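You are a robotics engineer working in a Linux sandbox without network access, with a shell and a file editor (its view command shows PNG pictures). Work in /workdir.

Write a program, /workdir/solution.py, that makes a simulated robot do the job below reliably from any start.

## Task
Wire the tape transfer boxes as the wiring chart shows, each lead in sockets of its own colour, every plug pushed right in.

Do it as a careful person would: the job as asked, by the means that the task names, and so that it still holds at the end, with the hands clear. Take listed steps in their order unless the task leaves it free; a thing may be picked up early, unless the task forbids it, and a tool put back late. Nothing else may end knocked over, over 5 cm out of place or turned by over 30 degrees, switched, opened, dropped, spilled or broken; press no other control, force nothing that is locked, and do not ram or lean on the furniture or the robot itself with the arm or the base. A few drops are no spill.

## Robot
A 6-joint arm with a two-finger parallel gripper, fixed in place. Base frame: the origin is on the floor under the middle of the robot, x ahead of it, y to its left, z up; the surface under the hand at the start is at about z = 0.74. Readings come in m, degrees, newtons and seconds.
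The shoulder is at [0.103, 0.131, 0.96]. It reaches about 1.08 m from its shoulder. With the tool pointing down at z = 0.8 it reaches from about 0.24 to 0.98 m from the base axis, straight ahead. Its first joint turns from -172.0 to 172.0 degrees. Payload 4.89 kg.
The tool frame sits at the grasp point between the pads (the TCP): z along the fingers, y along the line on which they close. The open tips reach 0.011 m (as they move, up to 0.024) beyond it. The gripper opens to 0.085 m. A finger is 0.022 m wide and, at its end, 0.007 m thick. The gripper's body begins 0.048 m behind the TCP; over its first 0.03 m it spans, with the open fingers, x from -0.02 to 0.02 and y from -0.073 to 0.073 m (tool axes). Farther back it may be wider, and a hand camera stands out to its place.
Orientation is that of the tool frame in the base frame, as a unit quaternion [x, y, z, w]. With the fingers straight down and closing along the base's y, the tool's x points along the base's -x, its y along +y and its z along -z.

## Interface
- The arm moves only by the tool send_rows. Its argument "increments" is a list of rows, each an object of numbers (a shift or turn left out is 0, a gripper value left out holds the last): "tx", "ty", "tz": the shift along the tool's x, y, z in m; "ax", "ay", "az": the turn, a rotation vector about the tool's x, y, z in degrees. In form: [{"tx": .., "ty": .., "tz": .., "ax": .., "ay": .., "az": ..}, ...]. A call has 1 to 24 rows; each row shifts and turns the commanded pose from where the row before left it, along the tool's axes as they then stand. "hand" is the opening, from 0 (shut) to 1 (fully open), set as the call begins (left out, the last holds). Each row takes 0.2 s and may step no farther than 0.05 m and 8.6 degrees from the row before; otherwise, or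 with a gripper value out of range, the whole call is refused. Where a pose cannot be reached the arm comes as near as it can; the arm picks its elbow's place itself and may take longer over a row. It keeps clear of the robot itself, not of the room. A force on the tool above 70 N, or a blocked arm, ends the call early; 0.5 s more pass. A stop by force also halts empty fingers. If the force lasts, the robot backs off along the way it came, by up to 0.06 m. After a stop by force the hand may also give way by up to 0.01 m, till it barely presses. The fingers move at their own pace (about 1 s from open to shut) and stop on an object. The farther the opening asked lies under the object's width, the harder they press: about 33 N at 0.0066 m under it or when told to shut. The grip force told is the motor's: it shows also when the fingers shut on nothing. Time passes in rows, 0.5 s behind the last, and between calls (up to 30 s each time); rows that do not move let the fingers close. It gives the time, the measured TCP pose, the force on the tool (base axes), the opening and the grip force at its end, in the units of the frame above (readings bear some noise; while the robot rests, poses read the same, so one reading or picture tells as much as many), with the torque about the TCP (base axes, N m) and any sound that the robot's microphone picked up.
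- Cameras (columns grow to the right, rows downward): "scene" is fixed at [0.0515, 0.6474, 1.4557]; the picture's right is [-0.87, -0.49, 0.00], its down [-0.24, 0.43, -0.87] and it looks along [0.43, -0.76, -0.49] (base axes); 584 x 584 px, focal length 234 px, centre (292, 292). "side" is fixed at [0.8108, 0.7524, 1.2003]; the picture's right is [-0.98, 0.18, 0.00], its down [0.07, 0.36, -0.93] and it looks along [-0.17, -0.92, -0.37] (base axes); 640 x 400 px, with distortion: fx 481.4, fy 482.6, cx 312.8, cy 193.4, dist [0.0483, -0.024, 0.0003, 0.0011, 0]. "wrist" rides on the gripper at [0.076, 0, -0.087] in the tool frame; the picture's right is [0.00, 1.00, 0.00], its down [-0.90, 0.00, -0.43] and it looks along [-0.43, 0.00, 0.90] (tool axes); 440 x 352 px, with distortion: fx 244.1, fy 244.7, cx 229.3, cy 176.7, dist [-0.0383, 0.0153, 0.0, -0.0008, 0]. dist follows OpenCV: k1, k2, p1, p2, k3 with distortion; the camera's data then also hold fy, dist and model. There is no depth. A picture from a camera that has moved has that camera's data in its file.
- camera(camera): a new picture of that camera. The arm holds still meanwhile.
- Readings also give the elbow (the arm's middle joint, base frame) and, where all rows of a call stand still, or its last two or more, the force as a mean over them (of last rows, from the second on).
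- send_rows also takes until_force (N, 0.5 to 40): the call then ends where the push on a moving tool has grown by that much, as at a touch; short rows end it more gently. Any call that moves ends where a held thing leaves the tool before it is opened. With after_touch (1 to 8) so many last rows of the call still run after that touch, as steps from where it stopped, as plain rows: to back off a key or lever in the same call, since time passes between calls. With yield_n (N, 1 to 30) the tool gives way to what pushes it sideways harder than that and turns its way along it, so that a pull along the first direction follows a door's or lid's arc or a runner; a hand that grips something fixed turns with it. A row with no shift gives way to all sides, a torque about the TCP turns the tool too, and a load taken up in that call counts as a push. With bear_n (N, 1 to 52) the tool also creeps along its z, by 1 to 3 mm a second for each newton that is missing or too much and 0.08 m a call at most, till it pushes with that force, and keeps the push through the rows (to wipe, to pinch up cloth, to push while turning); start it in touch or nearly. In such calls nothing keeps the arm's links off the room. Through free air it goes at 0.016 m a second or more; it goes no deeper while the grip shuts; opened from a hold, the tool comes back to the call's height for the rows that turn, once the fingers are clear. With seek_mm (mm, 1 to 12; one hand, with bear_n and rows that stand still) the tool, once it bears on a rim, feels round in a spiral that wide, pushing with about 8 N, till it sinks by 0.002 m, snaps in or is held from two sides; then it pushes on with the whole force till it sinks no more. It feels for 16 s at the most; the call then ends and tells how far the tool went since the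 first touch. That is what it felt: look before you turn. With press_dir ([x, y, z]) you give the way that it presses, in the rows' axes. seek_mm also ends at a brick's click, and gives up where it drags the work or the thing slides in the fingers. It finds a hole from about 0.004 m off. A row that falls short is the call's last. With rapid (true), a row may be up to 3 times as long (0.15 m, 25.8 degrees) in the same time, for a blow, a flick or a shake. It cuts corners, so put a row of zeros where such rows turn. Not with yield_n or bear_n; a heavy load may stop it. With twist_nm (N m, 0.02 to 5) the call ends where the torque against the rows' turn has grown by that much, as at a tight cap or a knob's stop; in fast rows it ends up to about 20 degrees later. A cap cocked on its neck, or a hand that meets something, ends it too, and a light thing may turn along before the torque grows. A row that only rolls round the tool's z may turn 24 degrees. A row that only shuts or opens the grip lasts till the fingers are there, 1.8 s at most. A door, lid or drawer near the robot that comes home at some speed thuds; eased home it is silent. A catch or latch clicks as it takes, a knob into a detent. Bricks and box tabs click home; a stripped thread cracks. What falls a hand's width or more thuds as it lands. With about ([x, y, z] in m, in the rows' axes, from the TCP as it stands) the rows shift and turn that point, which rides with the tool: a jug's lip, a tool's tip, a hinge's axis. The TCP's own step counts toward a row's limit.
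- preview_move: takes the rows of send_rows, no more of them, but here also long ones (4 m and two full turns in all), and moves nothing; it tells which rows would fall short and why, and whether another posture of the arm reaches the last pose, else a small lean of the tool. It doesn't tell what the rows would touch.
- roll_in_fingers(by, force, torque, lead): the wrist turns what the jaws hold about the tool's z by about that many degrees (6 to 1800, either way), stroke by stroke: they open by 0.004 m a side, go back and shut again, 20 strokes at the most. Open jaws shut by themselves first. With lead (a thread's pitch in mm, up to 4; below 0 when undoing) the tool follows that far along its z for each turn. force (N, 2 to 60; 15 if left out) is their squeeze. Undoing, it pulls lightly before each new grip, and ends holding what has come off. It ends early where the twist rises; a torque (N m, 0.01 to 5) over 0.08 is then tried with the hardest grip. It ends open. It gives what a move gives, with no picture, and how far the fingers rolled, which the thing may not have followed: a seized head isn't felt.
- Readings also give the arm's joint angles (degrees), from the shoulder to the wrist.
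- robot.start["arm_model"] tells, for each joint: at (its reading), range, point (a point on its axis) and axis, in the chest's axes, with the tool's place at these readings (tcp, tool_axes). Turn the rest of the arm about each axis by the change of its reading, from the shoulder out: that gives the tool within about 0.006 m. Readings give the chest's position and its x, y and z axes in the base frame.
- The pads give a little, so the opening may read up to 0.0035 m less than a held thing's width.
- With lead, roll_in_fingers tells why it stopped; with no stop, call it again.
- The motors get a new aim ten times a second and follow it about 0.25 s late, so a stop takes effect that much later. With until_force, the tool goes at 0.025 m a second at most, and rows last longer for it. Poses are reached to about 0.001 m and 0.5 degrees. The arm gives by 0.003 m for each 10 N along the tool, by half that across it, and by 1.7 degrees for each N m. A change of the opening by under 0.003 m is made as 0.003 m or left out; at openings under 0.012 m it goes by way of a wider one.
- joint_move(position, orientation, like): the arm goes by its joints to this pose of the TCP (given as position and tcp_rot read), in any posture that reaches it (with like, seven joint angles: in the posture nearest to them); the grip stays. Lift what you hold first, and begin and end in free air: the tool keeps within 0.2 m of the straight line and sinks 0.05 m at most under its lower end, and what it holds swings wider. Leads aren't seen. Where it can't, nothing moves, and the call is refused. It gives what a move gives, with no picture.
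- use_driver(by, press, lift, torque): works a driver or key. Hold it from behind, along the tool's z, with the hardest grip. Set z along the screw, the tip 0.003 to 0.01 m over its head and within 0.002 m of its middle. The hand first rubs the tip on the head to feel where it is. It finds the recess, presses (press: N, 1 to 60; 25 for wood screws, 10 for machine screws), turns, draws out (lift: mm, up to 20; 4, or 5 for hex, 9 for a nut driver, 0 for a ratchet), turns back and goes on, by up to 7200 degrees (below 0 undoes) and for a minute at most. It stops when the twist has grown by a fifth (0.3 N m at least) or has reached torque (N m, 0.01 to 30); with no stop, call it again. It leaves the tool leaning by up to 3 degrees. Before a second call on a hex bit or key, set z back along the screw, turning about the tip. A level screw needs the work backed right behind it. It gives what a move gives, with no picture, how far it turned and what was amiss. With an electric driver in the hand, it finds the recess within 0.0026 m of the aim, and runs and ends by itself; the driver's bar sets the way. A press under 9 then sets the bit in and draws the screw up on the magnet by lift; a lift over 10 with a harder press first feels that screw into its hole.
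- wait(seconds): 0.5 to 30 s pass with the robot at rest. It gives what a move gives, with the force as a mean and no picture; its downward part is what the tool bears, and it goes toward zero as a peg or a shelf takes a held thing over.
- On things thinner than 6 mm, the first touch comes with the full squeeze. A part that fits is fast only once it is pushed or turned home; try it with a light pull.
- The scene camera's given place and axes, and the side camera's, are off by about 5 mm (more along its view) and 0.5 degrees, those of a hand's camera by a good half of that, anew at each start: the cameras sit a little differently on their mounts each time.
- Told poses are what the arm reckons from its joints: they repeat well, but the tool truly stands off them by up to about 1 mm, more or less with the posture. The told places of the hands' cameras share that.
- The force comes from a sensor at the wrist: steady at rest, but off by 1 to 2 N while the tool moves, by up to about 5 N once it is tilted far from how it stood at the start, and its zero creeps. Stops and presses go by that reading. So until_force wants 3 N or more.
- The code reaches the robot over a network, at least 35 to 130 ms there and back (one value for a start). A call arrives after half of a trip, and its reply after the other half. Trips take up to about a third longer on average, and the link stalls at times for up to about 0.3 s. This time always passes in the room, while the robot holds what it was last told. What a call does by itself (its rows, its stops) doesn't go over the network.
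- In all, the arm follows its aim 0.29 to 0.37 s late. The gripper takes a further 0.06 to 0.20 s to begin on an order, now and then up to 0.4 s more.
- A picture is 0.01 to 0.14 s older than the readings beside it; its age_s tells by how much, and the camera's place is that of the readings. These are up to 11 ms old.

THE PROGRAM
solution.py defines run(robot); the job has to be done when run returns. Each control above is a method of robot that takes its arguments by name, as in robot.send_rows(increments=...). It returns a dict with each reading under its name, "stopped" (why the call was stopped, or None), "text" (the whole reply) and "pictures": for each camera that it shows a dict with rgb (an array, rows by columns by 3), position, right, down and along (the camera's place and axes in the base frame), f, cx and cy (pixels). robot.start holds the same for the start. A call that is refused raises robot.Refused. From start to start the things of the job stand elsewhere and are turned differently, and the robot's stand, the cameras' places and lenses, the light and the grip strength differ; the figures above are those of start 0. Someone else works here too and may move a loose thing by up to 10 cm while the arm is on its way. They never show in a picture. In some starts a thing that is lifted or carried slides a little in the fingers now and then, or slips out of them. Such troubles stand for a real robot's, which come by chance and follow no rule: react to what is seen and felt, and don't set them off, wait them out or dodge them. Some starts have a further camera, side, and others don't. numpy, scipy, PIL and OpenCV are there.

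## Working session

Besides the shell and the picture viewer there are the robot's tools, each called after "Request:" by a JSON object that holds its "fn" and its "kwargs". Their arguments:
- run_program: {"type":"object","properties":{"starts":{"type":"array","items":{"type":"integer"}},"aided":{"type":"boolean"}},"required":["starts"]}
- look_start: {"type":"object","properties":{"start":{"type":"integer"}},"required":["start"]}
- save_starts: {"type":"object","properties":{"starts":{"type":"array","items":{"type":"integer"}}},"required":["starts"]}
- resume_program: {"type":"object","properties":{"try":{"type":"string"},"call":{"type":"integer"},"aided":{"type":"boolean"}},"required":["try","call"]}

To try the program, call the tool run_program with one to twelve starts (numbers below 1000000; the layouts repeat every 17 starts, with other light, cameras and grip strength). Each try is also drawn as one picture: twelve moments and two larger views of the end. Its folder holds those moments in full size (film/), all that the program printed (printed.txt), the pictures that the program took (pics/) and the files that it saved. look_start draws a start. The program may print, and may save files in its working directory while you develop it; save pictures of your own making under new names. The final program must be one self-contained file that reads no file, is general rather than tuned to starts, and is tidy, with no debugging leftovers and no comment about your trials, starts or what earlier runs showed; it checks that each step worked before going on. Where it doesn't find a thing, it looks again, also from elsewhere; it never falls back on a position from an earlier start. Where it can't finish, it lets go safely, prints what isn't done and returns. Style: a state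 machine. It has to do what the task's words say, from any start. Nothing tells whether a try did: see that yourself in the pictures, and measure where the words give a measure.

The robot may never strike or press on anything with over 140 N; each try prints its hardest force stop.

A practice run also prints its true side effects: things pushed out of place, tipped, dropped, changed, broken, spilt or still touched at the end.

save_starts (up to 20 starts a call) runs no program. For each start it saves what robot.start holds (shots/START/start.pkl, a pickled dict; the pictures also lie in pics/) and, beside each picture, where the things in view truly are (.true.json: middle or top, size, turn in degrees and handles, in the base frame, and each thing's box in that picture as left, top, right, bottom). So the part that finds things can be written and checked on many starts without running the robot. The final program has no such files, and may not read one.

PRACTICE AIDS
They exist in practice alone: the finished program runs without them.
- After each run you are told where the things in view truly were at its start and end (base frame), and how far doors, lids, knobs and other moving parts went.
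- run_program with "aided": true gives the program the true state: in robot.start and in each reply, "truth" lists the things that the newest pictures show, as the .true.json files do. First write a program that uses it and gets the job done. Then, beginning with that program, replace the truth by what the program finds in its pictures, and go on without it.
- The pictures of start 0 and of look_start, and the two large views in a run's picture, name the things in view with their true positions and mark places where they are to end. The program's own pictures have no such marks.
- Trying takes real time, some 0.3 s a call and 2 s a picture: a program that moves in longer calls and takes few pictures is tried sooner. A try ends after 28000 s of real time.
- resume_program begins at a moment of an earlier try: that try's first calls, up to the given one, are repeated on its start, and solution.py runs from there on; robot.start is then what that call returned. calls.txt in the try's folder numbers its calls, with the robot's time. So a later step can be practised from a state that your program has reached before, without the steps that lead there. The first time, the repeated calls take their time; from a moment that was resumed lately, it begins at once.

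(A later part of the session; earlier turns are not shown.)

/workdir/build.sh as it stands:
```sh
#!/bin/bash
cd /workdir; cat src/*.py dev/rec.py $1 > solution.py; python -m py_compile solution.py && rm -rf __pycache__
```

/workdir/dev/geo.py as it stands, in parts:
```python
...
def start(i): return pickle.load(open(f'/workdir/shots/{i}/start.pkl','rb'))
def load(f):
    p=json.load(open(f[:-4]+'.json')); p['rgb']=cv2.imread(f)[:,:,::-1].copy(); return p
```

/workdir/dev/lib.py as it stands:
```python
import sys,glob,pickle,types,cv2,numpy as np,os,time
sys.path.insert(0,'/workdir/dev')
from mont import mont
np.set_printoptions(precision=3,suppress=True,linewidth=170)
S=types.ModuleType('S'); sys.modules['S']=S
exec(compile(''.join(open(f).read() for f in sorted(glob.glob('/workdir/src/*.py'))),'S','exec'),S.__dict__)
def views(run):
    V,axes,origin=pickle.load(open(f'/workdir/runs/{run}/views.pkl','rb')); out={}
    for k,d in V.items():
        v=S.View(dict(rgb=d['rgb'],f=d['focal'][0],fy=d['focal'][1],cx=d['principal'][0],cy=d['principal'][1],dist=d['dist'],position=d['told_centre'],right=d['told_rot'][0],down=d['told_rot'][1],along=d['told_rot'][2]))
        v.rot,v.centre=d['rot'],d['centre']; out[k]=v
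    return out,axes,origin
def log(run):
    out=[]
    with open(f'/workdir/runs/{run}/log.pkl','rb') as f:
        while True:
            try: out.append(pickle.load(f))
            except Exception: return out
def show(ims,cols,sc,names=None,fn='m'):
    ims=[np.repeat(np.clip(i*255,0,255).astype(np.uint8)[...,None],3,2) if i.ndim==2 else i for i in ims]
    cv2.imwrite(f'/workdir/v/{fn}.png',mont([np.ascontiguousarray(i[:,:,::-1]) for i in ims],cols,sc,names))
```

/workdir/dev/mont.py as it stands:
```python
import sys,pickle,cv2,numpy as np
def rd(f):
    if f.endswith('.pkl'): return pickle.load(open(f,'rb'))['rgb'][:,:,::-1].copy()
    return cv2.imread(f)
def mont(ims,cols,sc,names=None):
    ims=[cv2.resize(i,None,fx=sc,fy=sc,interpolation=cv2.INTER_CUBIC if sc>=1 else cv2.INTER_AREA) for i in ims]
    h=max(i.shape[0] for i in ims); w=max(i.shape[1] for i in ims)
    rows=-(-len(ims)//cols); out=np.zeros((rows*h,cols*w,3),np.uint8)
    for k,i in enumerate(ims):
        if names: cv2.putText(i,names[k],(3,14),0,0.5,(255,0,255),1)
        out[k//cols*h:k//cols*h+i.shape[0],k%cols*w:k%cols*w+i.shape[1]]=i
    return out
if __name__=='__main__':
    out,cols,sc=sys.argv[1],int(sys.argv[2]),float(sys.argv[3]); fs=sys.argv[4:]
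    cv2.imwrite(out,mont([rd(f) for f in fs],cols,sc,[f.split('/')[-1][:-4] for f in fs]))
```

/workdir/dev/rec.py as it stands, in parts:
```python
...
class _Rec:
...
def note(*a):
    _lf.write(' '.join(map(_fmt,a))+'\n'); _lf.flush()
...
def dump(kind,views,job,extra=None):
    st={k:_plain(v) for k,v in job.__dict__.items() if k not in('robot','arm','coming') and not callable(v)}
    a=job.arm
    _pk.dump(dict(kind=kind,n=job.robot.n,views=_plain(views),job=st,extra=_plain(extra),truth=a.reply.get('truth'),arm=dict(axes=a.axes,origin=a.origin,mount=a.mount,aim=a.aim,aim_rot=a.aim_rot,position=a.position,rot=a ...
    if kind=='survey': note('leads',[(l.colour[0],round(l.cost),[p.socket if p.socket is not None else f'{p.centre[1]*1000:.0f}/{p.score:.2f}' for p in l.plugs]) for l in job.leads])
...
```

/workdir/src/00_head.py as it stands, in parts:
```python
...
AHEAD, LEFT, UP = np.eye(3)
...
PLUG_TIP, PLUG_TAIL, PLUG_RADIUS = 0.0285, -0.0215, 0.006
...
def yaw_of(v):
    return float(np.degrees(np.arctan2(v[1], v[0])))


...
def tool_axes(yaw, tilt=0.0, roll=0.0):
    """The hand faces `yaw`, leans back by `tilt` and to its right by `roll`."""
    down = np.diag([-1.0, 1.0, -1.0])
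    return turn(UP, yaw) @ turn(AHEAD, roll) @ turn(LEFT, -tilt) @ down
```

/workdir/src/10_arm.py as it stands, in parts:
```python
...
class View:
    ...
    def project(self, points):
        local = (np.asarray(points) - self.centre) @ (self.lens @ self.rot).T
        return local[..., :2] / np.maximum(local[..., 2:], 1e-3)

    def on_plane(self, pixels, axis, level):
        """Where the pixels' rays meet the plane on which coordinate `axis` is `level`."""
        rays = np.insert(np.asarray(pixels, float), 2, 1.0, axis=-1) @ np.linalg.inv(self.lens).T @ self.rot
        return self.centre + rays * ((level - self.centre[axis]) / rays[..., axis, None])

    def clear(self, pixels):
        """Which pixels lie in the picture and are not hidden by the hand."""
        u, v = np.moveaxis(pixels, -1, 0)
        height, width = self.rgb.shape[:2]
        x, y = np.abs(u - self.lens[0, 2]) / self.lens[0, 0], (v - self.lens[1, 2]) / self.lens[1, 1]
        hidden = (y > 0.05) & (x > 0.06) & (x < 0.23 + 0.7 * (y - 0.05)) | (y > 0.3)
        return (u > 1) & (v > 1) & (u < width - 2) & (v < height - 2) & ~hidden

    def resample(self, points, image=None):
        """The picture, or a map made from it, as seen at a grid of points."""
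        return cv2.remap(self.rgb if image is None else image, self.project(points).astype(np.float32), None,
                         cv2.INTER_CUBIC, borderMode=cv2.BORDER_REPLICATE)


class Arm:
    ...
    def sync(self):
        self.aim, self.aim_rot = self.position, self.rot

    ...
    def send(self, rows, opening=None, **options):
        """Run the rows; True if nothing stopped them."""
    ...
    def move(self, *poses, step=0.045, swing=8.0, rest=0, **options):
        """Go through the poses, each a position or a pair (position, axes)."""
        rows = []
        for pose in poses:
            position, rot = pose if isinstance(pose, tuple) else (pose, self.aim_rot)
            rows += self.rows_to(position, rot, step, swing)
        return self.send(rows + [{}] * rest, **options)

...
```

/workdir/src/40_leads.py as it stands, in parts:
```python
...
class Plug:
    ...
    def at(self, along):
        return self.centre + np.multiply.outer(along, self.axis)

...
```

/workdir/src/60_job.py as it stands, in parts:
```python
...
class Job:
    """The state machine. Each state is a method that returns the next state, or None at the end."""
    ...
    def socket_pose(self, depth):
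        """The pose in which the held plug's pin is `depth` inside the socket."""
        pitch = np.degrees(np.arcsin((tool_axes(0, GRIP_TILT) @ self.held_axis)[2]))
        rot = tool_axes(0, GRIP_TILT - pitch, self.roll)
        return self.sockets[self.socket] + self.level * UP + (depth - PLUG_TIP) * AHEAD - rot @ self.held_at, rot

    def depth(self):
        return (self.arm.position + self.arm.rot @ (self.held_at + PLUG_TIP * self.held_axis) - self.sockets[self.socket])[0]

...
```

```bash
cd /workdir; grep -v -E "^(survey|plan|inspect|take|carry|insert|let_go|shift|held|moves)" runs/011_start0/log.txt | cut -c1-230 | head -150; tail -3 runs/011_start0/log.txt; ls runs/011_start0 runs/011_start0/film
```

```text
locate 0 0
measure 0 0
cal [ 0.66 -0.28  0.74] [ 0.    0.    0.01  0.   -0.   -0.  ] [0 2 2 3 2 2 3 2 2 2 2 2 3 2 1 1]
read 14.5 12
leads ((y 3 (470/0.98 431/0.98)) (y 6 (168/0.97 121/0.97)) (y 7 (-341/0.96 -290/0.91)) (w 10 (201/0.94 145/0.89)) (w 21 (-232/0.91 -182/0.84)) (w 8 (-83/0.88 -35/0.84)) (r 7 (296/0.99 256/0.97)) (r 4 (32/0.98 79/0.98)))
plug yellow [-148.44  470.49    6.99] 32.41 4.274 ([-147.31  471.15    7.35] 33.41 3.97 0.9754)
grasp True False 0.024 0.02286 0
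touch True 1.727 [ 0.93 -0.    0.23]
grip 12.4 32.7 [ 0.33 -0.69  0.16]
carried 0 12.4 [-0.11 -0.78 -0.33] [-1.03  0.26 -0.2 ]
  enter 0 tip [4.53 0.2  0.04] F [-4.53 -2.12 -0.6 ] open 12.4 None ()
  push 0 tip [15.14  0.37 -0.45] F [-18.31  -4.31   0.1 ] open 12.4 None (heard: snap)
leads ((y 13 (0 392/0.99)) (y 6 (168/0.97 121/0.97)) (y 8 (-341/0.97 -295/0.96)) (w 11 (201/0.94 145/0.89)) (w 18 (-224/0.90 -186/0.83)) (w 9 (-82/0.86 -35/0.86)) (r 4 (300/0.99 256/0.98)) (r 5 (79/0.98 32/0.98)))
plug red [-64.48  78.86   7.6 ] -12.9 2.592 ([-63.32  78.86   7.56] -12.64 1.659 0.9871)
grasp True False 0.024 0.0146 8
touch True 2.027 [ 5.19 -0.55 -1.2 ]
grip 12.4 32.8 [ 0.28 -0.68 -0.06]
carried 0 12.4 [ 0.01 -0.62 -0.48] [-0.12 -0.17  0.5 ]
  enter 8 tip [ 4.46  0.13 -0.37] F [-4.88  0.35  0.4 ] open 12.4 None ()
  push 8 tip [14.94  0.14 -0.61] F [-20.65  -0.71   0.9 ] open 12.4 None (heard: snap)
leads ((y 24 (0 391/0.99)) (y 5 (168/0.98 121/0.97)) (y 6 (-338/0.97 -290/0.92)) (w 12 (201/0.94 145/0.92)) (w 50 (-230/0.91 -454/0.65)) (w 9 (-82/0.86 -35/0.86)) (r 15 (8 16/0.94)) (r 5 (302/0.99 256/0.97)))
plug white [-79.83 -82.26   8.47] -8.46 1.553 ([-79.56 -82.12   8.04] -7.425 -4.213 0.8983)
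grasp True False 0.024 0.02287 10
touch True 2.127 [ 6.45 -0.37 -1.4 ]
grip 12.4 32.8 [ 0.28 -0.45 -0.58]
carried 0 12.4 [-0.04 -0.66 -0.45] [-0.1   0.11  0.  ]
  enter 10 tip [ 5.39  0.29 -0.79] F [-2.76  0.35 -0.2 ] open 12.4 None ()
  push 10 tip [15.51  0.19 -0.92] F [-15.27  -0.57   2.1 ] open 12.4 None (heard: snap)
leads ((y 13 (0 391/0.99)) (y 6 (121/0.97 168/0.97)) (y 7 (-341/0.97 -289/0.90)) (w 33 (10 -44/0.87)) (w 12 (201/0.92 145/0.91)) (w 12 (-230/0.88 -176/0.82)) (r 16 (8 16/0.93)) (r 5 (300/0.99 256/0.98)))
plug red [-47.71  16.08   8.21] -6.437 3.054 ([-45.75  15.86   7.42] -6.179 1.493 0.9885)
grasp True False 0.024 0.01672 11
touch True 2.127 [ 6.17  0.2  -1.5 ]
grip 12.4 32.8 [ 0.3  -0.94 -0.22]
carried 0 12.4 [ 0.25 -0.64 -0.41] [-0.52 -0.07  0.4 ]
  enter 11 tip [ 6.07  0.07 -0.  ] F [-2.55  0.   -1.2 ] open 12.4 None ()
  push 11 tip [14.77  0.05 -0.45] F [-16.48   0.78   0.3 ] open 12.4 None (heard: snap)
leads ((y 23 (0 392/0.99)) (y 6 (168/0.97 121/0.97)) (y 7 (-342/0.97 -289/0.92)) (w 23 (10 -22/0.62)) (w 12 (201/0.94 145/0.90)) (w 25 (-232/0.91 -225/0.90)) (r 19 (8 11)) (r 6 (297/0.99 256/0.98)))
plug yellow [ -41.88 -289.07    7.17] -11.28 -1.495 ([ -40.79 -289.12    7.6 ] -9.259 2.648 0.9821)
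grasp True False 0.024 0.01951 12
touch True 2.127 [ 5.77 -0.09 -1.5 ]
grip 12 32.3 [ 0.24 -0.61 -0.34]
carried 0 12 [ 0.06 -0.63 -0.73] [-0.36 -0.11 -0.3 ]
  enter 12 tip [ 4.7   0.32 -0.47] F [-4.67 -0.57 -0.2 ] open 12 None ()
  push 12 tip [14.84  0.29 -0.49] F [-19.02  -1.63   0.1 ] open 12 None (heard: snap)
leads ((y 12 (0 393/0.99)) (y 18 (12 -329/0.97)) (y 6 (168/0.97 121/0.97)) (w 24 (10 -23/0.63)) (w 12 (201/0.93 145/0.88)) (w 86 (-453/0.63 -416/0.57)) (r 18 (8 11)) (r 5 (299/0.99 256/0.97)))
plug yellow [ -51.13 -328.95    8.18] -32.63 0.3611 ([ -51.22 -329.28    8.08] -32.1 2.041 0.982)
grasp True False 0.024 0.04457 14
touch True 2.027 [ 5.73 -0.25 -1.6 ]
grip 12.4 33 [-0.01 -0.79 -0.2 ]
carried 0 12.4 [ 0.06 -0.81 -0.8 ] [ 0.19  0.66 -0.2 ]
  enter 14 tip [4.9  0.29 0.02] F [-4.95  0.85  0.3 ] open 12.4 None ()
  push 14 tip [13.88  0.44  1.62] F [-1.34 -0.78  1.  ] open 12.4 stopped in row 8: the force on the tool changed by as much as was asked; the commanded pose now lies on the row's line, as far along as the tool got (heard: snap)
leads ((y 13 (0 393/0.99)) (y 24 (12 14)) (y 6 (168/0.97 121/0.97)) (w 24 (10 -22/0.59)) (w 10 (201/0.94 144/0.89)) (w 76 (-456/0.74 -418/0.59)) (r 18 (8 11)) (r 5 (300/0.99 256/0.97)))
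plug white [-163.47  200.76    7.67] -7.23 1.066 ([-161.97  200.86    7.4 ] -6.643 1.092 0.9057)
grasp True False 0.017 -0.0004233 1
touch True 4.527 [ 0.42 -0.5   1.  ]
grip 12 33.4 [-0.25 -0.74 -0.45]
spot [-0.11  0.21  0.01]
leads ((y 14 (0 392/0.99)) (y 25 (12 14)) (y 7 (168/0.97 121/0.97)) (w 22 (10 -22/0.51)) (w 6 (208/0.89 143/0.85)) (w 51 (-451/0.68 -447/0.65)) (r 18 (8 11)) (r 6 (304/0.99 256/0.97)))
plug white [-107.06  207.97    6.96] -6.792 -1.8 ([-107.11  208.28    7.46] -6.704 -1.383 0.8762)
grasp True False 0.024 0.0131 1
touch True 1.727 [-0.42  0.84 -1.8 ]
grip 12 33.1 [-0.13 -0.92 -0.23]
carried 0 12 [-0.06 -0.82 -0.67] [-0.06 -0.71  0.3 ]
  enter 1 tip [ 5.16  0.33 -0.14] F [-4.95 -3.11 -0.7 ] open 12 None ()
  push 1 tip [14.55  0.21 -0.39] F [-17.75  -5.73   2.  ] open 12 None (heard: snap)
leads ((y 14 (0 393/0.99)) (y 24 (12 14)) (y 5 (168/0.97 121/0.97)) (w 23 (10 -23/0.62)) (w 214 (1 -460/0.67)) (w 9 (157/0.95 437/0.93)) (r 18 (8 11)) (r 6 (299/0.99 256/0.97)))
plug yellow [-68.83 393.22  12.18] -14.07 -10.44 ([-66.67 395.22   7.68] -20.05 2.327 0.9759)
grasp True False 0.02 0.002292 3
touch True 2.027 [ 6.79  0.45 -1.2 ]
grip 12.4 32.5 [ 0.13 -1.03 -0.22]
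carried 0 12.4 [-0.03 -0.72 -0.59] [-0.44 -0.29 -0.1 ]
  enter 3 tip [ 4.45  0.4  -0.32] F [-5.02  0.78  0.5 ] open 12.4 None ()
  push 3 tip [14.22  0.17 -0.86] F [-19.66  -0.99   1.7 ] open 12.4 None (heard: snap)
leads ((y 15 (0 3)) (y 25 (12 14)) (y 5 (168/0.97 121/0.97)) (w 24 (10 -22/0.60)) (w 266 (1 -454/0.65)) (w 8 (438/0.93 161/0.91)) (r 18 (8 11)) (r 5 (307/0.98 256/0.97)))
plug red [-62.19 255.87   7.64] 6.537 1.681 ([-61.08 256.25   8.  ] 6.435 1.825 0.9841)
grasp True False 0.024 0.01922 None
touch True 1.827 [ 7.78 -0.67 -1.7 ]
grip 12.4 32.8 [ 0.19 -0.84 -0.21]
spot [-0.06  0.22  0.01]
leads ((y 15 (0 3)) (y 24 (12 14)) (y 6 (168/0.97 121/0.97)) (w 24 (10 -22/0.58)) (w 249 (1 -449/0.68)) (w 9 (441/0.92 174/0.89)) (r 18 (8 11)) (r 5 (306/0.99 216/0.97)))
plug yellow [-64.29 168.1    7.54] -7.506 2.413 ([-62.48 167.88   7.46] -7.504 2.142 0.986)
grasp True False 0.024 0.02175 4
touch True 2.127 [-0.09  0.01 -1.2 ]
grip 12.4 32.7 [ 0.04 -0.91 -0.52]
carried 0 12.4 [ 0.07 -0.74 -0.87] [-0.65  0.45 -0.6 ]
  enter 4 tip [ 4.61 -0.07 -0.08] F [-3.61 -0.21 -0.9 ] open 12.4 None ()
  push 4 tip [14.69 -0.06 -0.48] F [-17.75  -2.05   1.9 ] open 12.4 None (heard: snap)
leads ((y 17 (0 3)) (y 25 (12 14)) (y 18 (4 118/0.97)) (w 23 (10 -23/0.59)) (w 287 (1 -455/0.70)) (w 21 (443/0.92 253/0.90)) (r 18 (8 11)) (r 6 (303/0.99 215/0.97)))
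plug red [-61.15 215.44   7.94] -1.562 1.709 ([-59.54 215.71   7.1 ] -1.673 1.965 0.986)
grasp True False 0.024 0.01494 6
touch True 2.027 [ 7.06  0.12 -1.6 ]
grip 12.4 32.9 [ 0.16 -0.61 -0.7 ]
carried 0 12.4 [-0.18 -0.76 -0.83] [-0.34  0.46 -0.2 ]
  enter 6 tip [ 4.66  0.15 -0.06] F [-4.6  0.5  0.2] open 12.4 None ()
  push 6 tip [11.63  0.24 -1.41] F [-26.09  -1.06   3.3 ] open 12.4 None ()
NOT SEATED 6
leads ((y 18 (0 3)) (y 25 (12 14)) (y 19 (4 105/0.91)) (w 23 (10 -23/0.63)) (w 21 (1 253/0.88)) (w 72 (-454/0.72 -132/0.45)) (r 19 (8 11)) (r 19 (6 313/0.96)))
plug red [-49.29 312.84   2.31] 18.6 4.055 ([-50.27 310.75   5.19] 20.81 15.56 0.5212)
leads ((y 17 (0 3)) (y 25 (12 14)) (y 19 (4 105/0.91)) (w 23 (10 -23/0.61)) (w 21 (1 253/0.87)) (w 231 (440/0.90 -454/0.67)) (r 18 (8 11)) (r 19 (6 315/0.97)))
plug red [-48.64 314.72  -1.2 ] 18.45 5.179 ([-43.23 315.51  -3.64] 18.44 -0.004686 -0.103)
leads ((y 18 (0 3)) (y 25 (12 14)) (y 19 (4 105/0.90)) (w 22 (10 -23/0.65)) (w 22 (1 253/0.89)) (w 56 (-454/0.68 -418/0.49)) (r 18 (8 11)) (r 20 (6 317/0.96)))
plug red [-46.98 316.72  -4.33] 18.78 5.16 ([-42.41 317.61  -4.46] 18.53 4.497 -0.367)
leads ((y 18 (0 3)) (y 25 (12 14)) (y 19 (4 105/0.88)) (w 23 (10 -23/0.63)) (w 22 (1 253/0.88)) (w 232 (439/0.92 -455/0.68)) (r 18 (8 11)) (r 18 (6 314/0.95)))
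plug red [-48.62 313.78   0.45] 18.51 5.381 ([-44.51 314.13  -0.84] 21.35 3.681 0.04698)
leads ((y 18 (0 3)) (y 24 (12 14)) (y 19 (4 106/0.89)) (w 24 (10 -22/0.61)) (w 21 (1 253/0.88)) (w 237 (440/0.91 -455/0.68)) (r 18 (8 11)) (r 19 (6 315/0.96)))
plug red [-48.62 314.75  -1.5 ] 16.74 9.046 ([-43.27 315.53  -3.1 ] 17.9 0.1646 -0.09975)
leads ((y 18 (0 3)) (y 25 (12 14)) (y 19 (4 105/0.91)) (w 24 (10 -23/0.63)) (w 25 (1 254/0.89)) (w 234 (439/0.90 -459/0.67)) (r 18 (8 11)) (r 19 (6 312/0.96)))
plug red [-49.52 312.37   2.48] 20.16 1.964 ([-50.79 309.73   7.9 ] 21.49 6.062 0.7204)
grasp False True 0.016 0.003372 2
touch True 2.327 [11.3  -1.07 -1.2 ]
grip 2.3 32.6 [ 0.22 -0.63 -0.66]
spot [-0.06  0.35  0.01]
leads ((y 12 (0 3)) (y 24 (12 14)) (y 22 (4 105/0.90)) (w 23 (10 -23/0.61)) (w 18 (1 256/0.90)) (w 37 (-451/0.66 -418/0.51)) (r 18 (8 11)) (r 18 (6 371/0.98)))
plug red [-58.11 370.98   5.55] 29.82 9.196 ([-58.57 369.22   7.62] 33.15 3.495 0.9717)
grasp True False 0.024 0.03356 2
touch True 2.027 [-0.54  0.07 -1.8 ]
grip 12.4 32.7 [-0.2  -0.62 -0.4 ]
carried 0 12.4 [-0.25 -0.52 -0.82] [ 0.05 -0.12 -0.7 ]
  enter 2 tip [ 3.93  0.31 -0.36] F [-5.23 -1.7  -1.8 ] open 12.4 None ()
  push 2 tip [14.38  0.32 -0.52] F [-20.51  -1.56   0.5 ] open 12.4 None (heard: snap)
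leads ((y 11 (0 3)) (y 25 (12 14)) (y 20 (4 107/0.89)) (w 24 (10 -23/0.59)) (w 16 (1 258/0.89)) (w 63 (-450/0.65 -417/0.48)) (r 18 (8 11)) (r 20 (6 2)))
plug yellow [-35.51 106.77   7.84] -30.9 3.946 ([-35.55 106.62   8.  ] -31.23 3.245 0.9616)
grasp True False 0.024 0.0087 9
touch True 3.627 [ 6.45 -0.43  0.1 ]
grip 12.4 32.7 [-0.13 -0.57 -0.83]
carried 0 12.4 [-0.13 -0.37 -0.61] [-0.29  0.13  0.4 ]
  enter 9 tip [ 5.09  0.4  -0.12] F [-3.04  1.77 -0.4 ] open 12.4 None ()
  push 9 tip [14.7   0.5  -0.66] F [-18.17  -0.07  -0.1 ] open 12.4 None (heard: snap)
leads ((y 12 (0 3)) (y 25 (12 14)) (y 19 (4 9)) (w 139 (10 441/0.92)) (w 15 (1 250/0.94)) (w 35 (-452/0.67 -441/0.63)) (r 20 (8 11)) (r 25 (6 2)))
plug white [-118.34  250.03   20.32] -66.76 7.956 ([-116.98  250.18   17.99] -65.14 5.695 0.8995)
grasp False False 0.024 0.007938 5
grip 11.5 32.8 [-0.57 -0.78 -0.53]
spot [-0.14  0.27  0.01]
leads ((y 15 (0 3)) (y 25 (12 14)) (y 16 (4 9)) (w 140 (10 437/0.93)) (w 13 (1 260/0.95)) (w 40 (-458/0.64 -449/0.62)) (r 21 (8 11)) (r 21 (6 2)))
plug white [-131.78  260.24    8.3 ] -47.92 -2.378 ([-131.54  260.38    8.11] -48.15 -0.3527 0.8829)
grasp True False 0.024 0.02568 5
touch True 1.927 [ 0.06  0.61 -3.2 ]
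grip 12 33.1 [-0.23 -0.94 -0.58]
carried 0 12 [-0.04 -0.49 -0.91] [-0.23 -0.61  0.2 ]
  enter 5 tip [ 1.74 -0.4   0.07] F [-0.35 -0.64 -0.2 ] open 12 stopped in row 7: the force on the tool changed by as much as was asked; the commanded pose now lies on the row's line, as far along as the tool got ()
  seek 5 tip [7.91 0.01 1.05] F [-7.42  1.07  0.01] open 12 stopped in row 10: it sank and bears again, or is held from two sides; the commanded pose is now the measured one ()
  push 5 tip [7.98 0.01 0.48] F [-2.62  1.2  -0.8 ] open 12 stopped in row 7: the force on the tool changed by as much as was asked; the commanded pose now lies on the row's line, as far along as the tool got ()
NOT SEATED 5
leads ((y 15 (0 3)) (y 25 (12 14)) (y 17 (4 9)) (w 43 (10 -7/0.41)) (w 13 (1 5)) (w 53 (-408/0.70 -450/0.67)) (r 21 (8 11)) (r 19 (6 2)))
finish 780.3 549
done (0 1 2 3 4 5 6 8 9 10 11 12 14)
real 961.5
finish 780.3 549
done (0 1 2 3 4 5 6 8 9 10 11 12 14)
real 961.5
runs/011_start0:
calls.txt
dump.pkl
film
film.png
log.pkl
log.txt
pics
printed.txt
solution.py

runs/011_start0/film:
00_0s.png
01_24s.png
02_67s.png
03_94s.png
04_122s.png
05_181s.png
06_234s.png
07_325s.png
08_408s.png
09_519s.png
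10_717s.png
11_785s.png
```

```bash
cd /workdir/dev; cat >> lib.py <<'E'
def _obj(o):
    if isinstance(o,dict):
        d={k:_obj(v) for k,v in o.items() if k!='_'}
        if '_' in o:
            c=getattr(S,o['_']); x=c.__new__(c); x.__dict__.update(d); return x
        return d
    if isinstance(o,list): return [_obj(v) for v in o]
    return o
def dumps(run,kind=None):
    out=[]
    with open(f'/workdir/runs/{run}/dump.pkl','rb') as f:
        while True:
            try: d=pickle.load(f)
            except Exception: return out
            if kind is None or d['kind'] in kind.split(','): out.append(_obj(d))
def mosaic(vs,z=0.004,cell=0.001,yr=(0.56,-0.43),xr=(0.02,-0.33)):
    x,y=np.meshgrid(np.arange(*xr,-cell),np.arange(*yr,-cell),indexing='ij')
    P=np.stack([x,y,np.full_like(x,z)],-1); acc=0;w=0
    for v in vs:
        yc=v.on_plane(v.lens[:2,2],2,0)[1]
        ww=(v.clear(v.project(P))+1e-12)*np.exp(-np.abs(y-yc)/0.006)
        acc=acc+v.resample(P)*ww[...,None]; w=w+ww
    return np.ascontiguousarray((acc/w[...,None]).astype(np.uint8))
def px(p): return np.rint(np.stack([(0.56-p[...,1])*1000,(0.02-p[...,0])*1000],-1)).astype(np.int32)
def draw(vs,leads,cords=True):
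    im=mosaic(vs)
    for k,l in enumerate(leads):
        if cords: cv2.polylines(im,[px(l.cord)],False,[(255,0,255),(0,120,0),(0,160,255)][k%3],1)
        for q in l.plugs:
            if q.socket is None: cv2.arrowedLine(im,*map(tuple,px(q.at(np.array([-0.013,0.028]))).tolist()),(0,0,255),1)
    return im
E
cat > sv.py <<'E'
from lib import *
# sv.py run i j k... [c]  : survey mosaics
D=dumps(sys.argv[1],'survey'); a=sys.argv[2:]; c='c' in a
idx=[int(x) for x in a if x!='c']
show([draw(D[i]['views'],D[i]['job']['leads'],c) for i in idx],2 if len(idx)>2 else 1,0.9 if len(idx)>2 else 1.4,[f'{i} n{D[i]["n"]}' for i in idx]); print(len(D),D[0]['arm']['origin']*1000)
E
python sv.py 011_start0 0 2 3 4 5 8 9 13 14 -1
```

```text
23 [ 662.415 -277.274  738.105]
```

View /workdir/v/m.png

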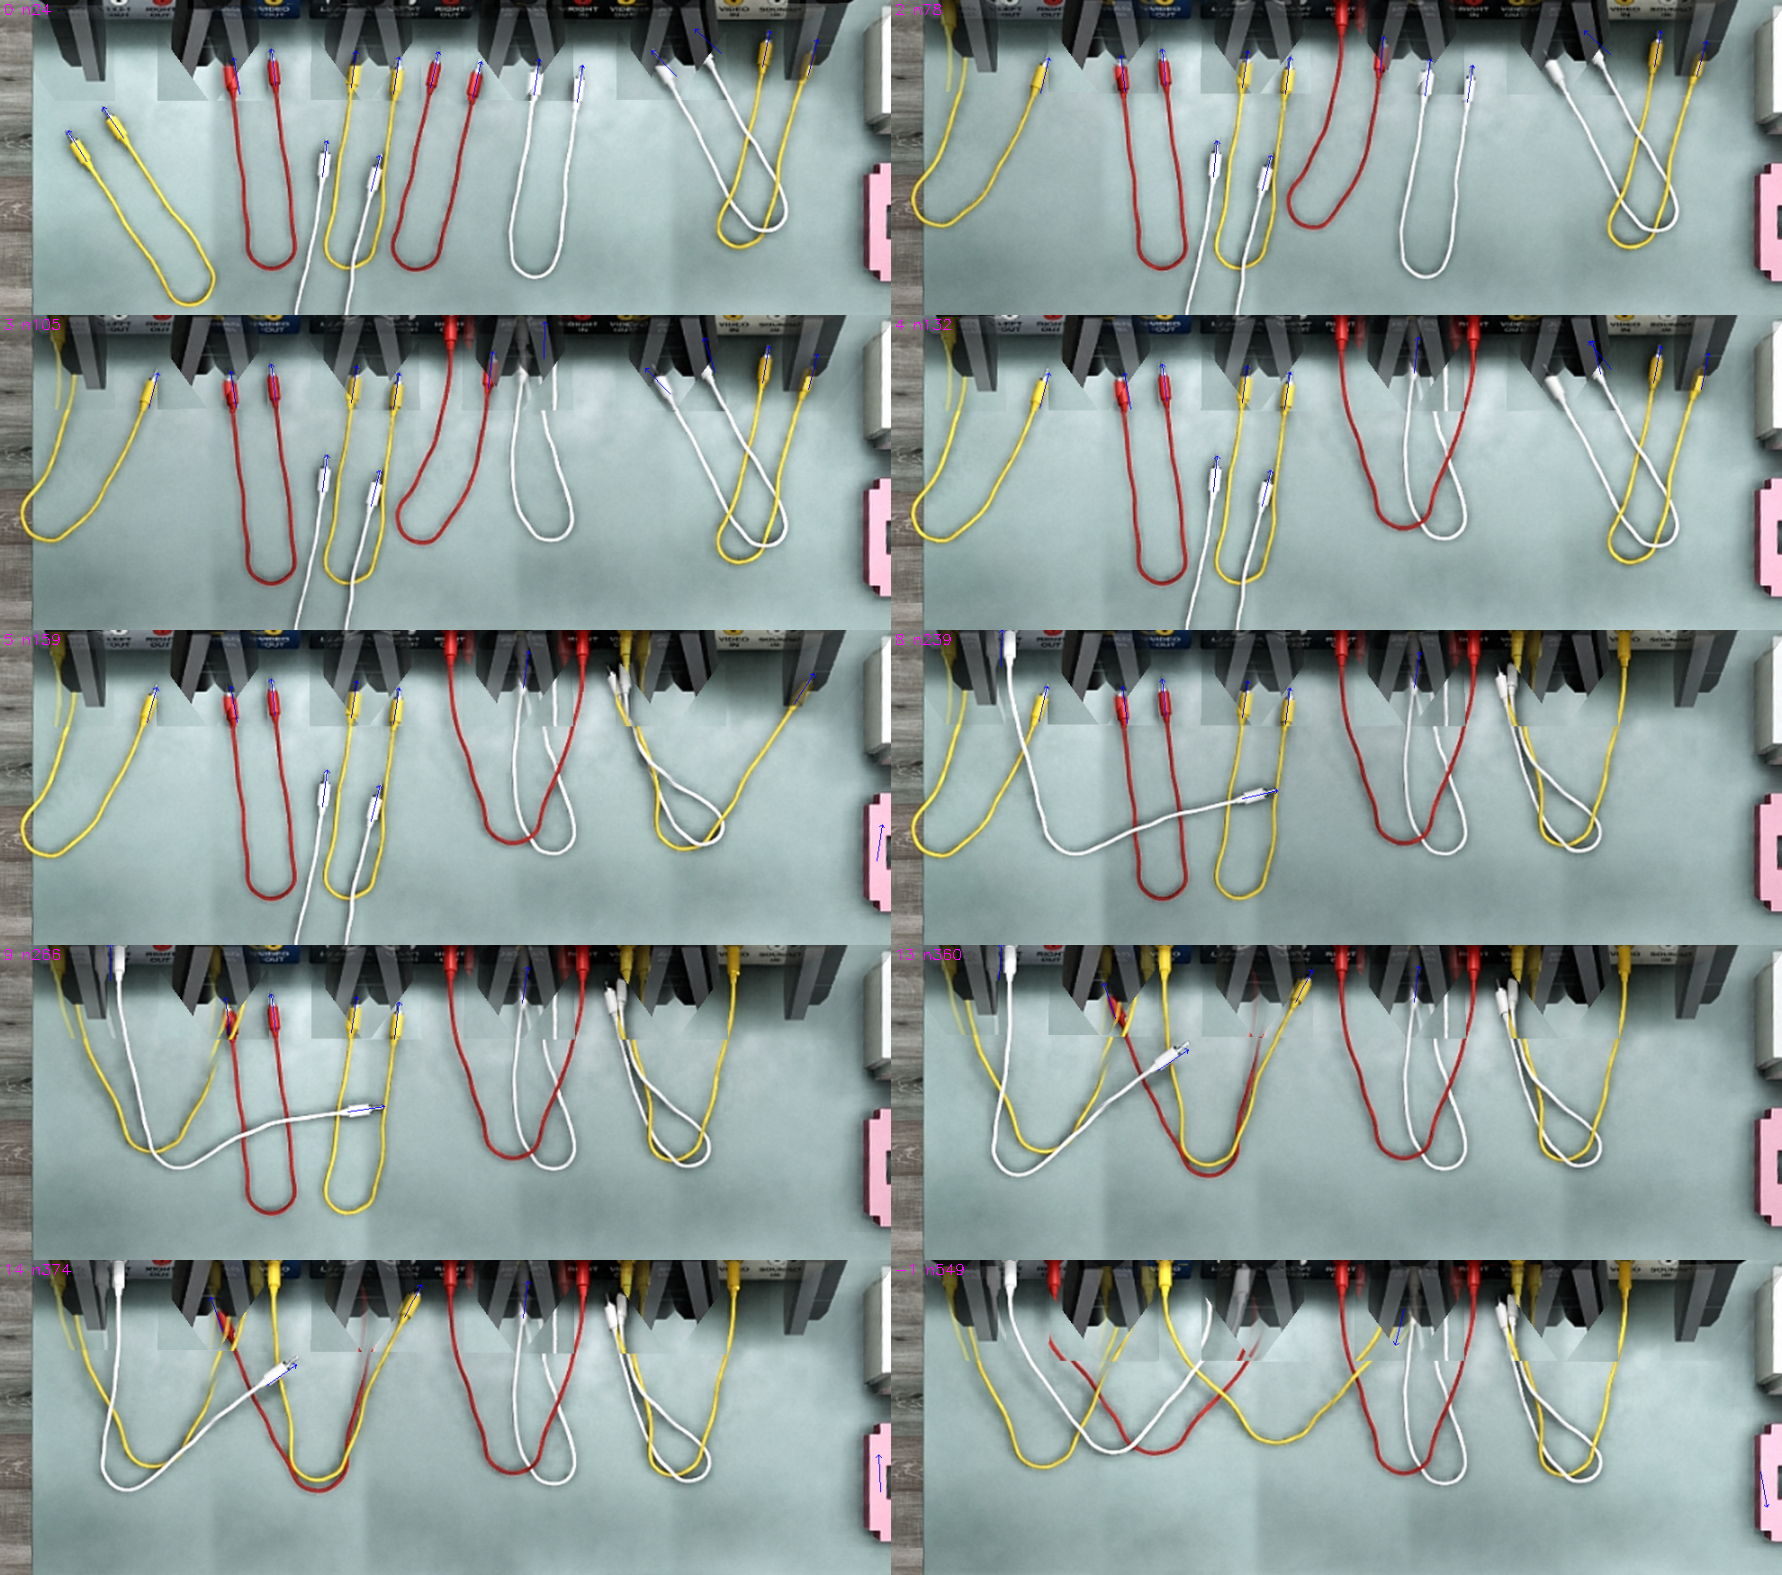

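```bash
cd /workdir/dev; cat > hv.py <<'E'
from lib import *
D=dumps(sys.argv[1],'held,front'); ims=[];names=[]
want=[int(x) for x in sys.argv[2:]]
for a,b in zip(D,D[1:]):
    if b['kind']=='front' and (not want or b['job']['socket'] in want):
        for d in (a,b):
            v=d['views'][0]; u0,v0=map(int,v.lens[:2,2]); im=cv2.resize(v.rgb[v0-20:v0+110,u0-35:u0+35],None,fx=3,fy=3,interpolation=cv2.INTER_CUBIC)
            im=np.clip((im/255.)**0.7*255,0,255).astype(np.uint8)
            ims.append(im); names.append(f"{d['kind']} {d['job']['socket']} n{d['n']}")
show(ims,8,1,names)
E
python hv.py 011_start0 0 8 14 1 4 6 2 5; grep -n -B3 -A3 "enter [56] " ../runs/011_start0/log.txt | cut -c1-150; grep -A2 "^held" ../runs/011_start0/log.txt | grep -E "held|carry" | tr '\n' ' '
```

```text
197-carry 469 329
198-carried 0 12.4 [-0.18 -0.76 -0.83] [-0.34  0.46 -0.2 ]
199-insert 472.4 331
200:  enter 6 tip [ 4.66  0.15 -0.06] F [-4.6  0.5  0.2] open 12.4 None ()
201-  push 6 tip [11.63  0.24 -1.41] F [-26.09  -1.06   3.3 ] open 12.4 None ()
202-NOT SEATED 6
203-let_go 477.7 334
--
306-carry 752.5 531
307-carried 0 12 [-0.04 -0.49 -0.91] [-0.23 -0.61  0.2 ]
308-insert 756.7 533
309:  enter 5 tip [ 1.74 -0.4   0.07] F [-0.35 -0.64 -0.2 ] open 12 stopped in row 7: the force on the tool changed by as much as was asked; the comma
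310-  seek 5 tip [7.91 0.01 1.05] F [-7.42  1.07  0.01] open 12 stopped in row 10: it sank and bears again, or is held from two sides; the commanded p
311-  push 5 tip [7.98 0.01 0.48] F [-2.62  1.2  -0.8 ] open 12 stopped in row 7: the force on the tool changed by as much as was asked; the commanded
312-NOT SEATED 5
held [-0.02 -0.   21.01] [-0.96  0.    0.26] carry 47.1 34 held [ 0.06  0.   21.12] [-0.96  0.    0.27] carry 85.3 61 held [ 0.55 -0.   21.05] [-0.96  0.    0.28] carry 124.5 88 held [-0.03  0.   21.9 ] [-0.96  0.    0.27] carry 161.8 115 held [-0.15 -0.   21.4 ] [-0.96 -0.    0.27] carry 201 142 held [ 0.48 -0.   21.02] [-0.96  0.    0.27] carry 242.4 169 held [-0.13  0.   23.48] [-0.97  0.    0.26] held [ 0.41  0.   21.09] [-0.97 -0.    0.26] carry 315.2 222 held [ 0.1   0.   22.01] [-0.97  0.    0.26] carry 356.2 249 held [-0.46  0.   21.32] [-0.96 -0.    0.27] held [-0.1  -0.   20.92] [-0.97  0.    0.26] carry 430.1 302 held [-0.24 -0.   21.52] [-0.96  0.    0.27] carry 469 329 held [ 0.37  0.   20.67] [-0.96  0.    0.28] held [ 0.24  0.   21.37] [-0.96  0.    0.27] carry 642.3 452 held [ 0.28  0.   21.69] [-0.96  0.    0.27] carry 680.5 479 held [ 6.09 -0.   32.01] [-0.96  0.    0.27] held [ 0.17  0.   20.96] [-0.96 -0.    0.26] carry 752.5 531 
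```

View /workdir/v/m.png

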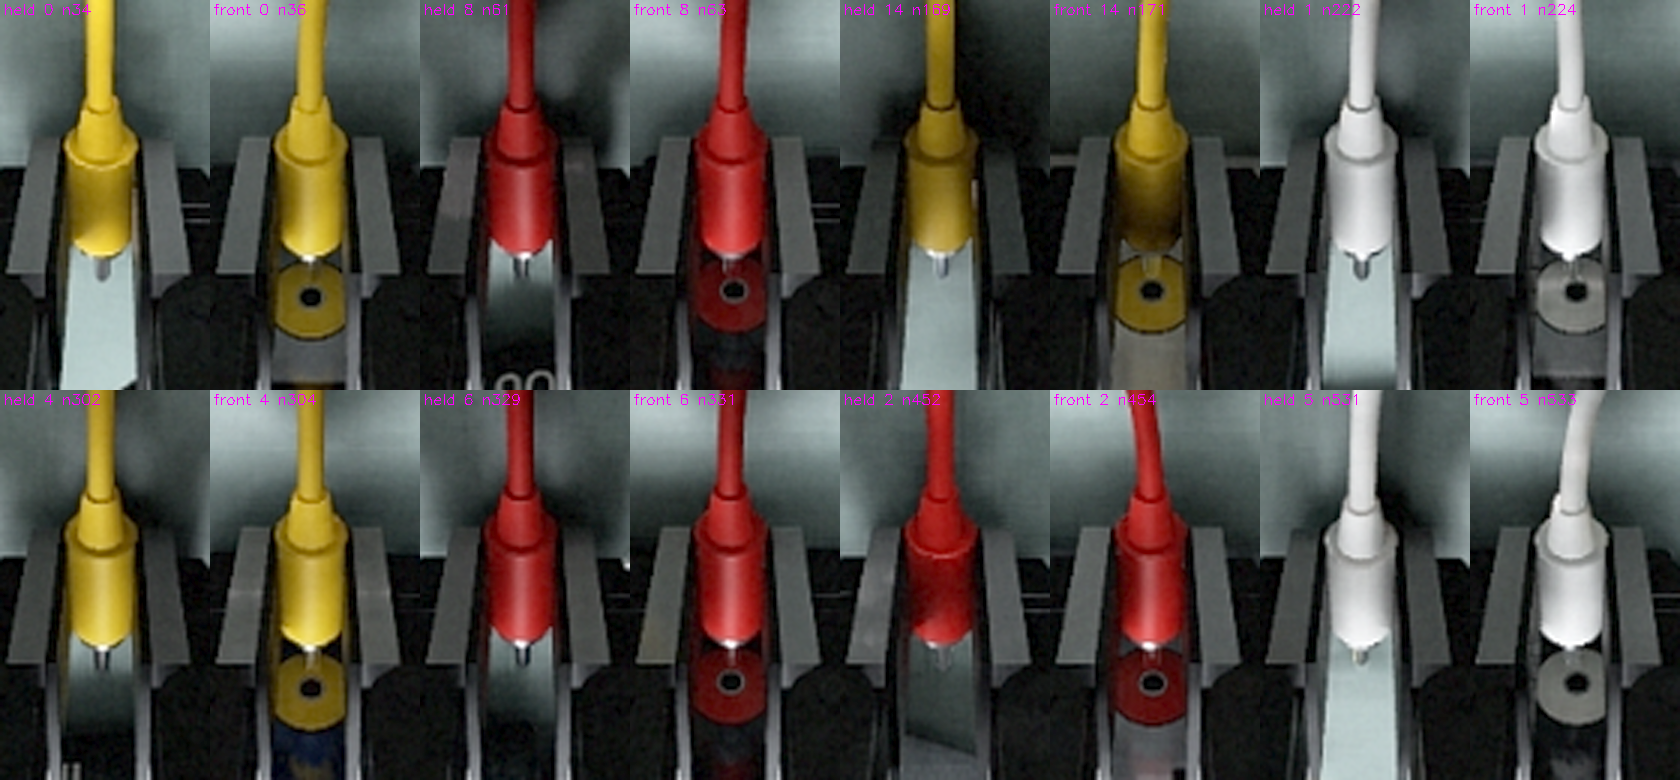

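```bash
cd /workdir; sed -n '331,336p;533,538p' runs/011_start0/calls.txt | cut -c1-160; cat > dev/resume.py <<'E'


def _obj(o):
    if isinstance(o,dict):
        d={k:_obj(v) for k,v in o.items() if k!='_'}
        if '_' in o:
            c=globals()[o['_']]; x=c.__new__(c); x.__dict__.update(d); return x
        return d
    if isinstance(o,list): return [_obj(v) for v in o]
    return o
def restore(robot,run,n):
    best=None
    with open(f'/workdir/runs/{run}/dump.pkl','rb') as f:
        while True:
            try: d=_pk.load(f)
            except EOFError: break
            if d['n']<=n: best=d
            else: break
    with open(f'/workdir/runs/{run}/log.pkl','rb') as f: st=_pk.load(f)[2]
    for k in ('arm_model','chest axes','chest position'): robot.start.setdefault(k,st[k])
    job=Job(robot); d=_obj(best); job.__dict__.update(d['job']); job.failures=collections.Counter(job.failures); job.coming=[]
    a=job.arm; a.axes,a.origin,a.mount=d['arm']['axes'],d['arm']['origin'],d['arm']['mount']; a.sync()
    if d['n']==n: a.aim,a.aim_rot=d['arm']['aim'],d['arm']['aim_rot']
    for l in job.leads: l.plugs=tuple(job.seated.get(p.socket,p) if p.socket is not None else p for p in l.plugs)
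    return job
def truth_near(job,p):
    a=job.arm; T=[t for t in a.robot.camera(camera='wrist').get('truth',[]) if 'plug' in t['name']]
    if not T: return None
    t=min(T,key=lambda t:np.linalg.norm(a.axes.T@(np.array(t['centre'])-a.origin)-p))
    return (a.axes.T@(np.array(t['centre'])-a.origin)-p)*1000, t['yaw']+90-yaw_of(a.axes[:,0]), t['tilt']-90
E
cat > dev/e1.py <<'E'
def run(robot):
    robot=_Rec(robot); RUN,N='011_start0',533
    job=restore(robot,RUN,N); arm=job.arm; k=job.socket; hole=job.sockets[k]+job.level*UP
    def rep(w): note(w,'tcp',(arm.position-hole)*1000,'F',arm.force,'T',arm.axes.T@np.array(arm.reply['wrist_torque'])*1000,'open',arm.opening*1000,str(arm.reply['stopped'])[:30],re.findall('heard.*',arm.reply['text']),truth_near(job,hole))
    rep('start')
    arm.move(job.socket_pose(0.0065)[0],step=0.002,until_force=9); rep('enter')
    if job.depth()<0.003:
        arm.send([{}]*10,bear_n=12,seek_mm=4,press_dir=[float(v) for v in arm.aim_rot.T@AHEAD]); arm.sync(); rep('seek')
    arm.move(arm.aim+(0.02-job.depth())*AHEAD,step=0.002,until_force=26,yield_n=1.5); arm.sync(); rep('push')
    arm.send([{}],opening=0.02); rep('open')
    rot=tool_axes(0,0)
    pose=lambda depth: hole+(depth-PLUG_TIP-0.013-0.011)*AHEAD+0.015*UP
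    arm.move((pose(0.003),rot),step=0.01,swing=5,rest=1); rep('behind')
    arm.send([{}],opening=0.0085); rep('narrow')
    for F in (12,30,42):
        arm.move(pose(0.024),step=0.002,until_force=min(F,40),**({'yield_n':1.5} if F>12 else {})); arm.sync(); rep(f'push{F}')
        if 'snap' in arm.reply['text']: break
    arm.move(arm.aim-0.008*AHEAD); arm.send([{}],opening=0.02); rep('end')
E
./build.sh "dev/resume.py dev/e1.py"
```

```text
331 472.4 s camera
332 474.5 s send_rows
333 476.8 s send_rows
334 477.7 s send_rows
335 479.2 s send_rows
336 480.5 s send_rows
533 756.8 s camera
534 759.0 s send_rows
535 765.7 s send_rows
536 767.6 s send_rows
537 768.5 s send_rows
538 769.6 s send_rows
```

Request:
{"fn": "resume_program", "kwargs": {"try": "011_start0", "call": 533, "aided": true}}

```text
start 0: the program ran to its end; ended at 775 s after 20 calls; force stops 0; side effects: none; picture: runs/012_start0/film.png
truly, at the start (base frame, m): yellow lead middle [0.767, 0.162, 0.742]; yellow plug middle [0.895, 0.16, 0.746], turned -102.0 degrees; yellow plug middle [0.885, 0.113, 0.746], turned -102.0 degrees; white lead middle [0.597, 0.066, 0.743]; white plug middle [0.692, -0.023, 0.746], turned -141.0 degrees; white plug middle [0.641, -0.053, 0.746], turned -150.0 degrees; red lead middle [0.72, 0.042, 0.742]; red plug middle [0.833, -0.017, 0.746], turned -128.0 degrees; red plug middle [0.804, -0.054, 0.746], turned -128.0 degrees; yellow lead middle [0.645, -0.03, 0.742]; yellow plug middle [0.739, -0.117, 0.746], turned -142.0 degrees; yellow plug middle [0.701, -0.145, 0.746], turned -143.0 degrees; white lead middle [0.494, -0.166, 0.742]; white plug middle [0.589, -0.252, 0.746], turned -143.0 degrees; white plug middle [0.55, -0.281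, 0.746], turned -143.0 degrees; red lead middle [0.588, -0.086, 0.742]
truly, at the end (base frame, m): yellow lead middle [0.847, 0.088, 0.76]; yellow plug middle [0.988, 0.064, 0.78], turned -135.0 degrees; yellow plug middle [0.867, -0.058, 0.78], turned -135.0 degrees; white lead middle [0.798, 0.028, 0.763]; white plug middle [0.957, 0.032, 0.78], turned -135.0 degrees; white plug middle [0.792, -0.133, 0.78], turned -136.0 degrees; red lead middle [0.765, -0.002, 0.758]; red plug middle [0.926, 0.001, 0.78], turned -135.0 degrees; red plug middle [0.758, -0.161, 0.78], turned -135.0 degrees; yellow lead middle [0.672, -0.104, 0.761]; yellow plug middle [0.836, -0.089, 0.78], turned -135.0 degrees; yellow plug middle [0.656, -0.269, 0.78], turned -135.0 degrees; white lead middle [0.535, -0.205, 0.751]; white plug middle [0.627, -0.274, 0.746], turned -145.0 degrees; white plug middle [0.624, -0.301, 0.78], turned -135.0 degrees; red lead middle [0.562, -0.193, 0.76]
```

```bash
cd /workdir; cat $(ls -d runs/* | tail -1)/log.txt
```

```text
start tcp [-39.84  -0.97  20.57] F [-0.07 -0.64 -0.8 ] T [ 63.64 -49.5   40.  ] open 12 None () ([-30.86  -0.19   0.97] -1 -5)
enter tcp [-28.6    0.1   21.47] F [-4.24  2.26  2.9 ] T [  91.92 -134.35  110.  ] open 12 None () ([-20.26   0.52   1.97] -1 -4)
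push tcp [-19.48  -0.12  20.37] F [-19.94   3.11   0.3 ] T [183.85  56.57 190.  ] open 12 None (heard: snap) ([-11.77   0.52   0.97] -0.0004726 -2)
open tcp [-19.48  -0.12  20.37] F [-0.71 -0.54 -0.55] T [ 42.43 -84.85  40.  ] open 20 None () ([-11.77   0.52  -0.03] -0.0004726 -1)
behind tcp [-42.6   -2.17  14.77] F [-0.28 -0.14 -0.9 ] T [ 21.21 -49.5    0.  ] open 20 None () ([-11.77   0.52  -0.03] -0.0004726 -1)
narrow tcp [-42.6   -1.88  14.77] F [-0.2   0.47 -0.82] T [63.64 -7.07 30.  ] open 8.5 None () ([-11.06  -0.19  -0.03] 0.9995 -1)
push12 tcp [-37.44  -1.11  14.77] F [-2.4   1.98 -0.3 ] T [  84.85 -141.42   40.  ] open 8.5 stopped in row 7: the force on () ([-10.36   0.52  -0.03] 0.9995 1)
push30 tcp [-36.66   0.38  14.97] F [-25.67  -4.03   2.6 ] T [ 21.21 205.06 -30.  ] open 8.5 None () ([-10.36   0.52  -0.03] -0.0004726 0)
push42 tcp [-35.67  -0.19  15.67] F [-44.19   4.6    2.8 ] T [141.43 466.69  80.  ] open 8.5 None () ([-10.36   0.52  -0.03] -0.0004726 0)
end tcp [-36.59  -0.82  15.87] F [-0.87 -0.25 -0.62] T [ 113.14 -113.14   10.  ] open 20.5 None () ([-10.36   0.52  -0.03] -1 0)
```

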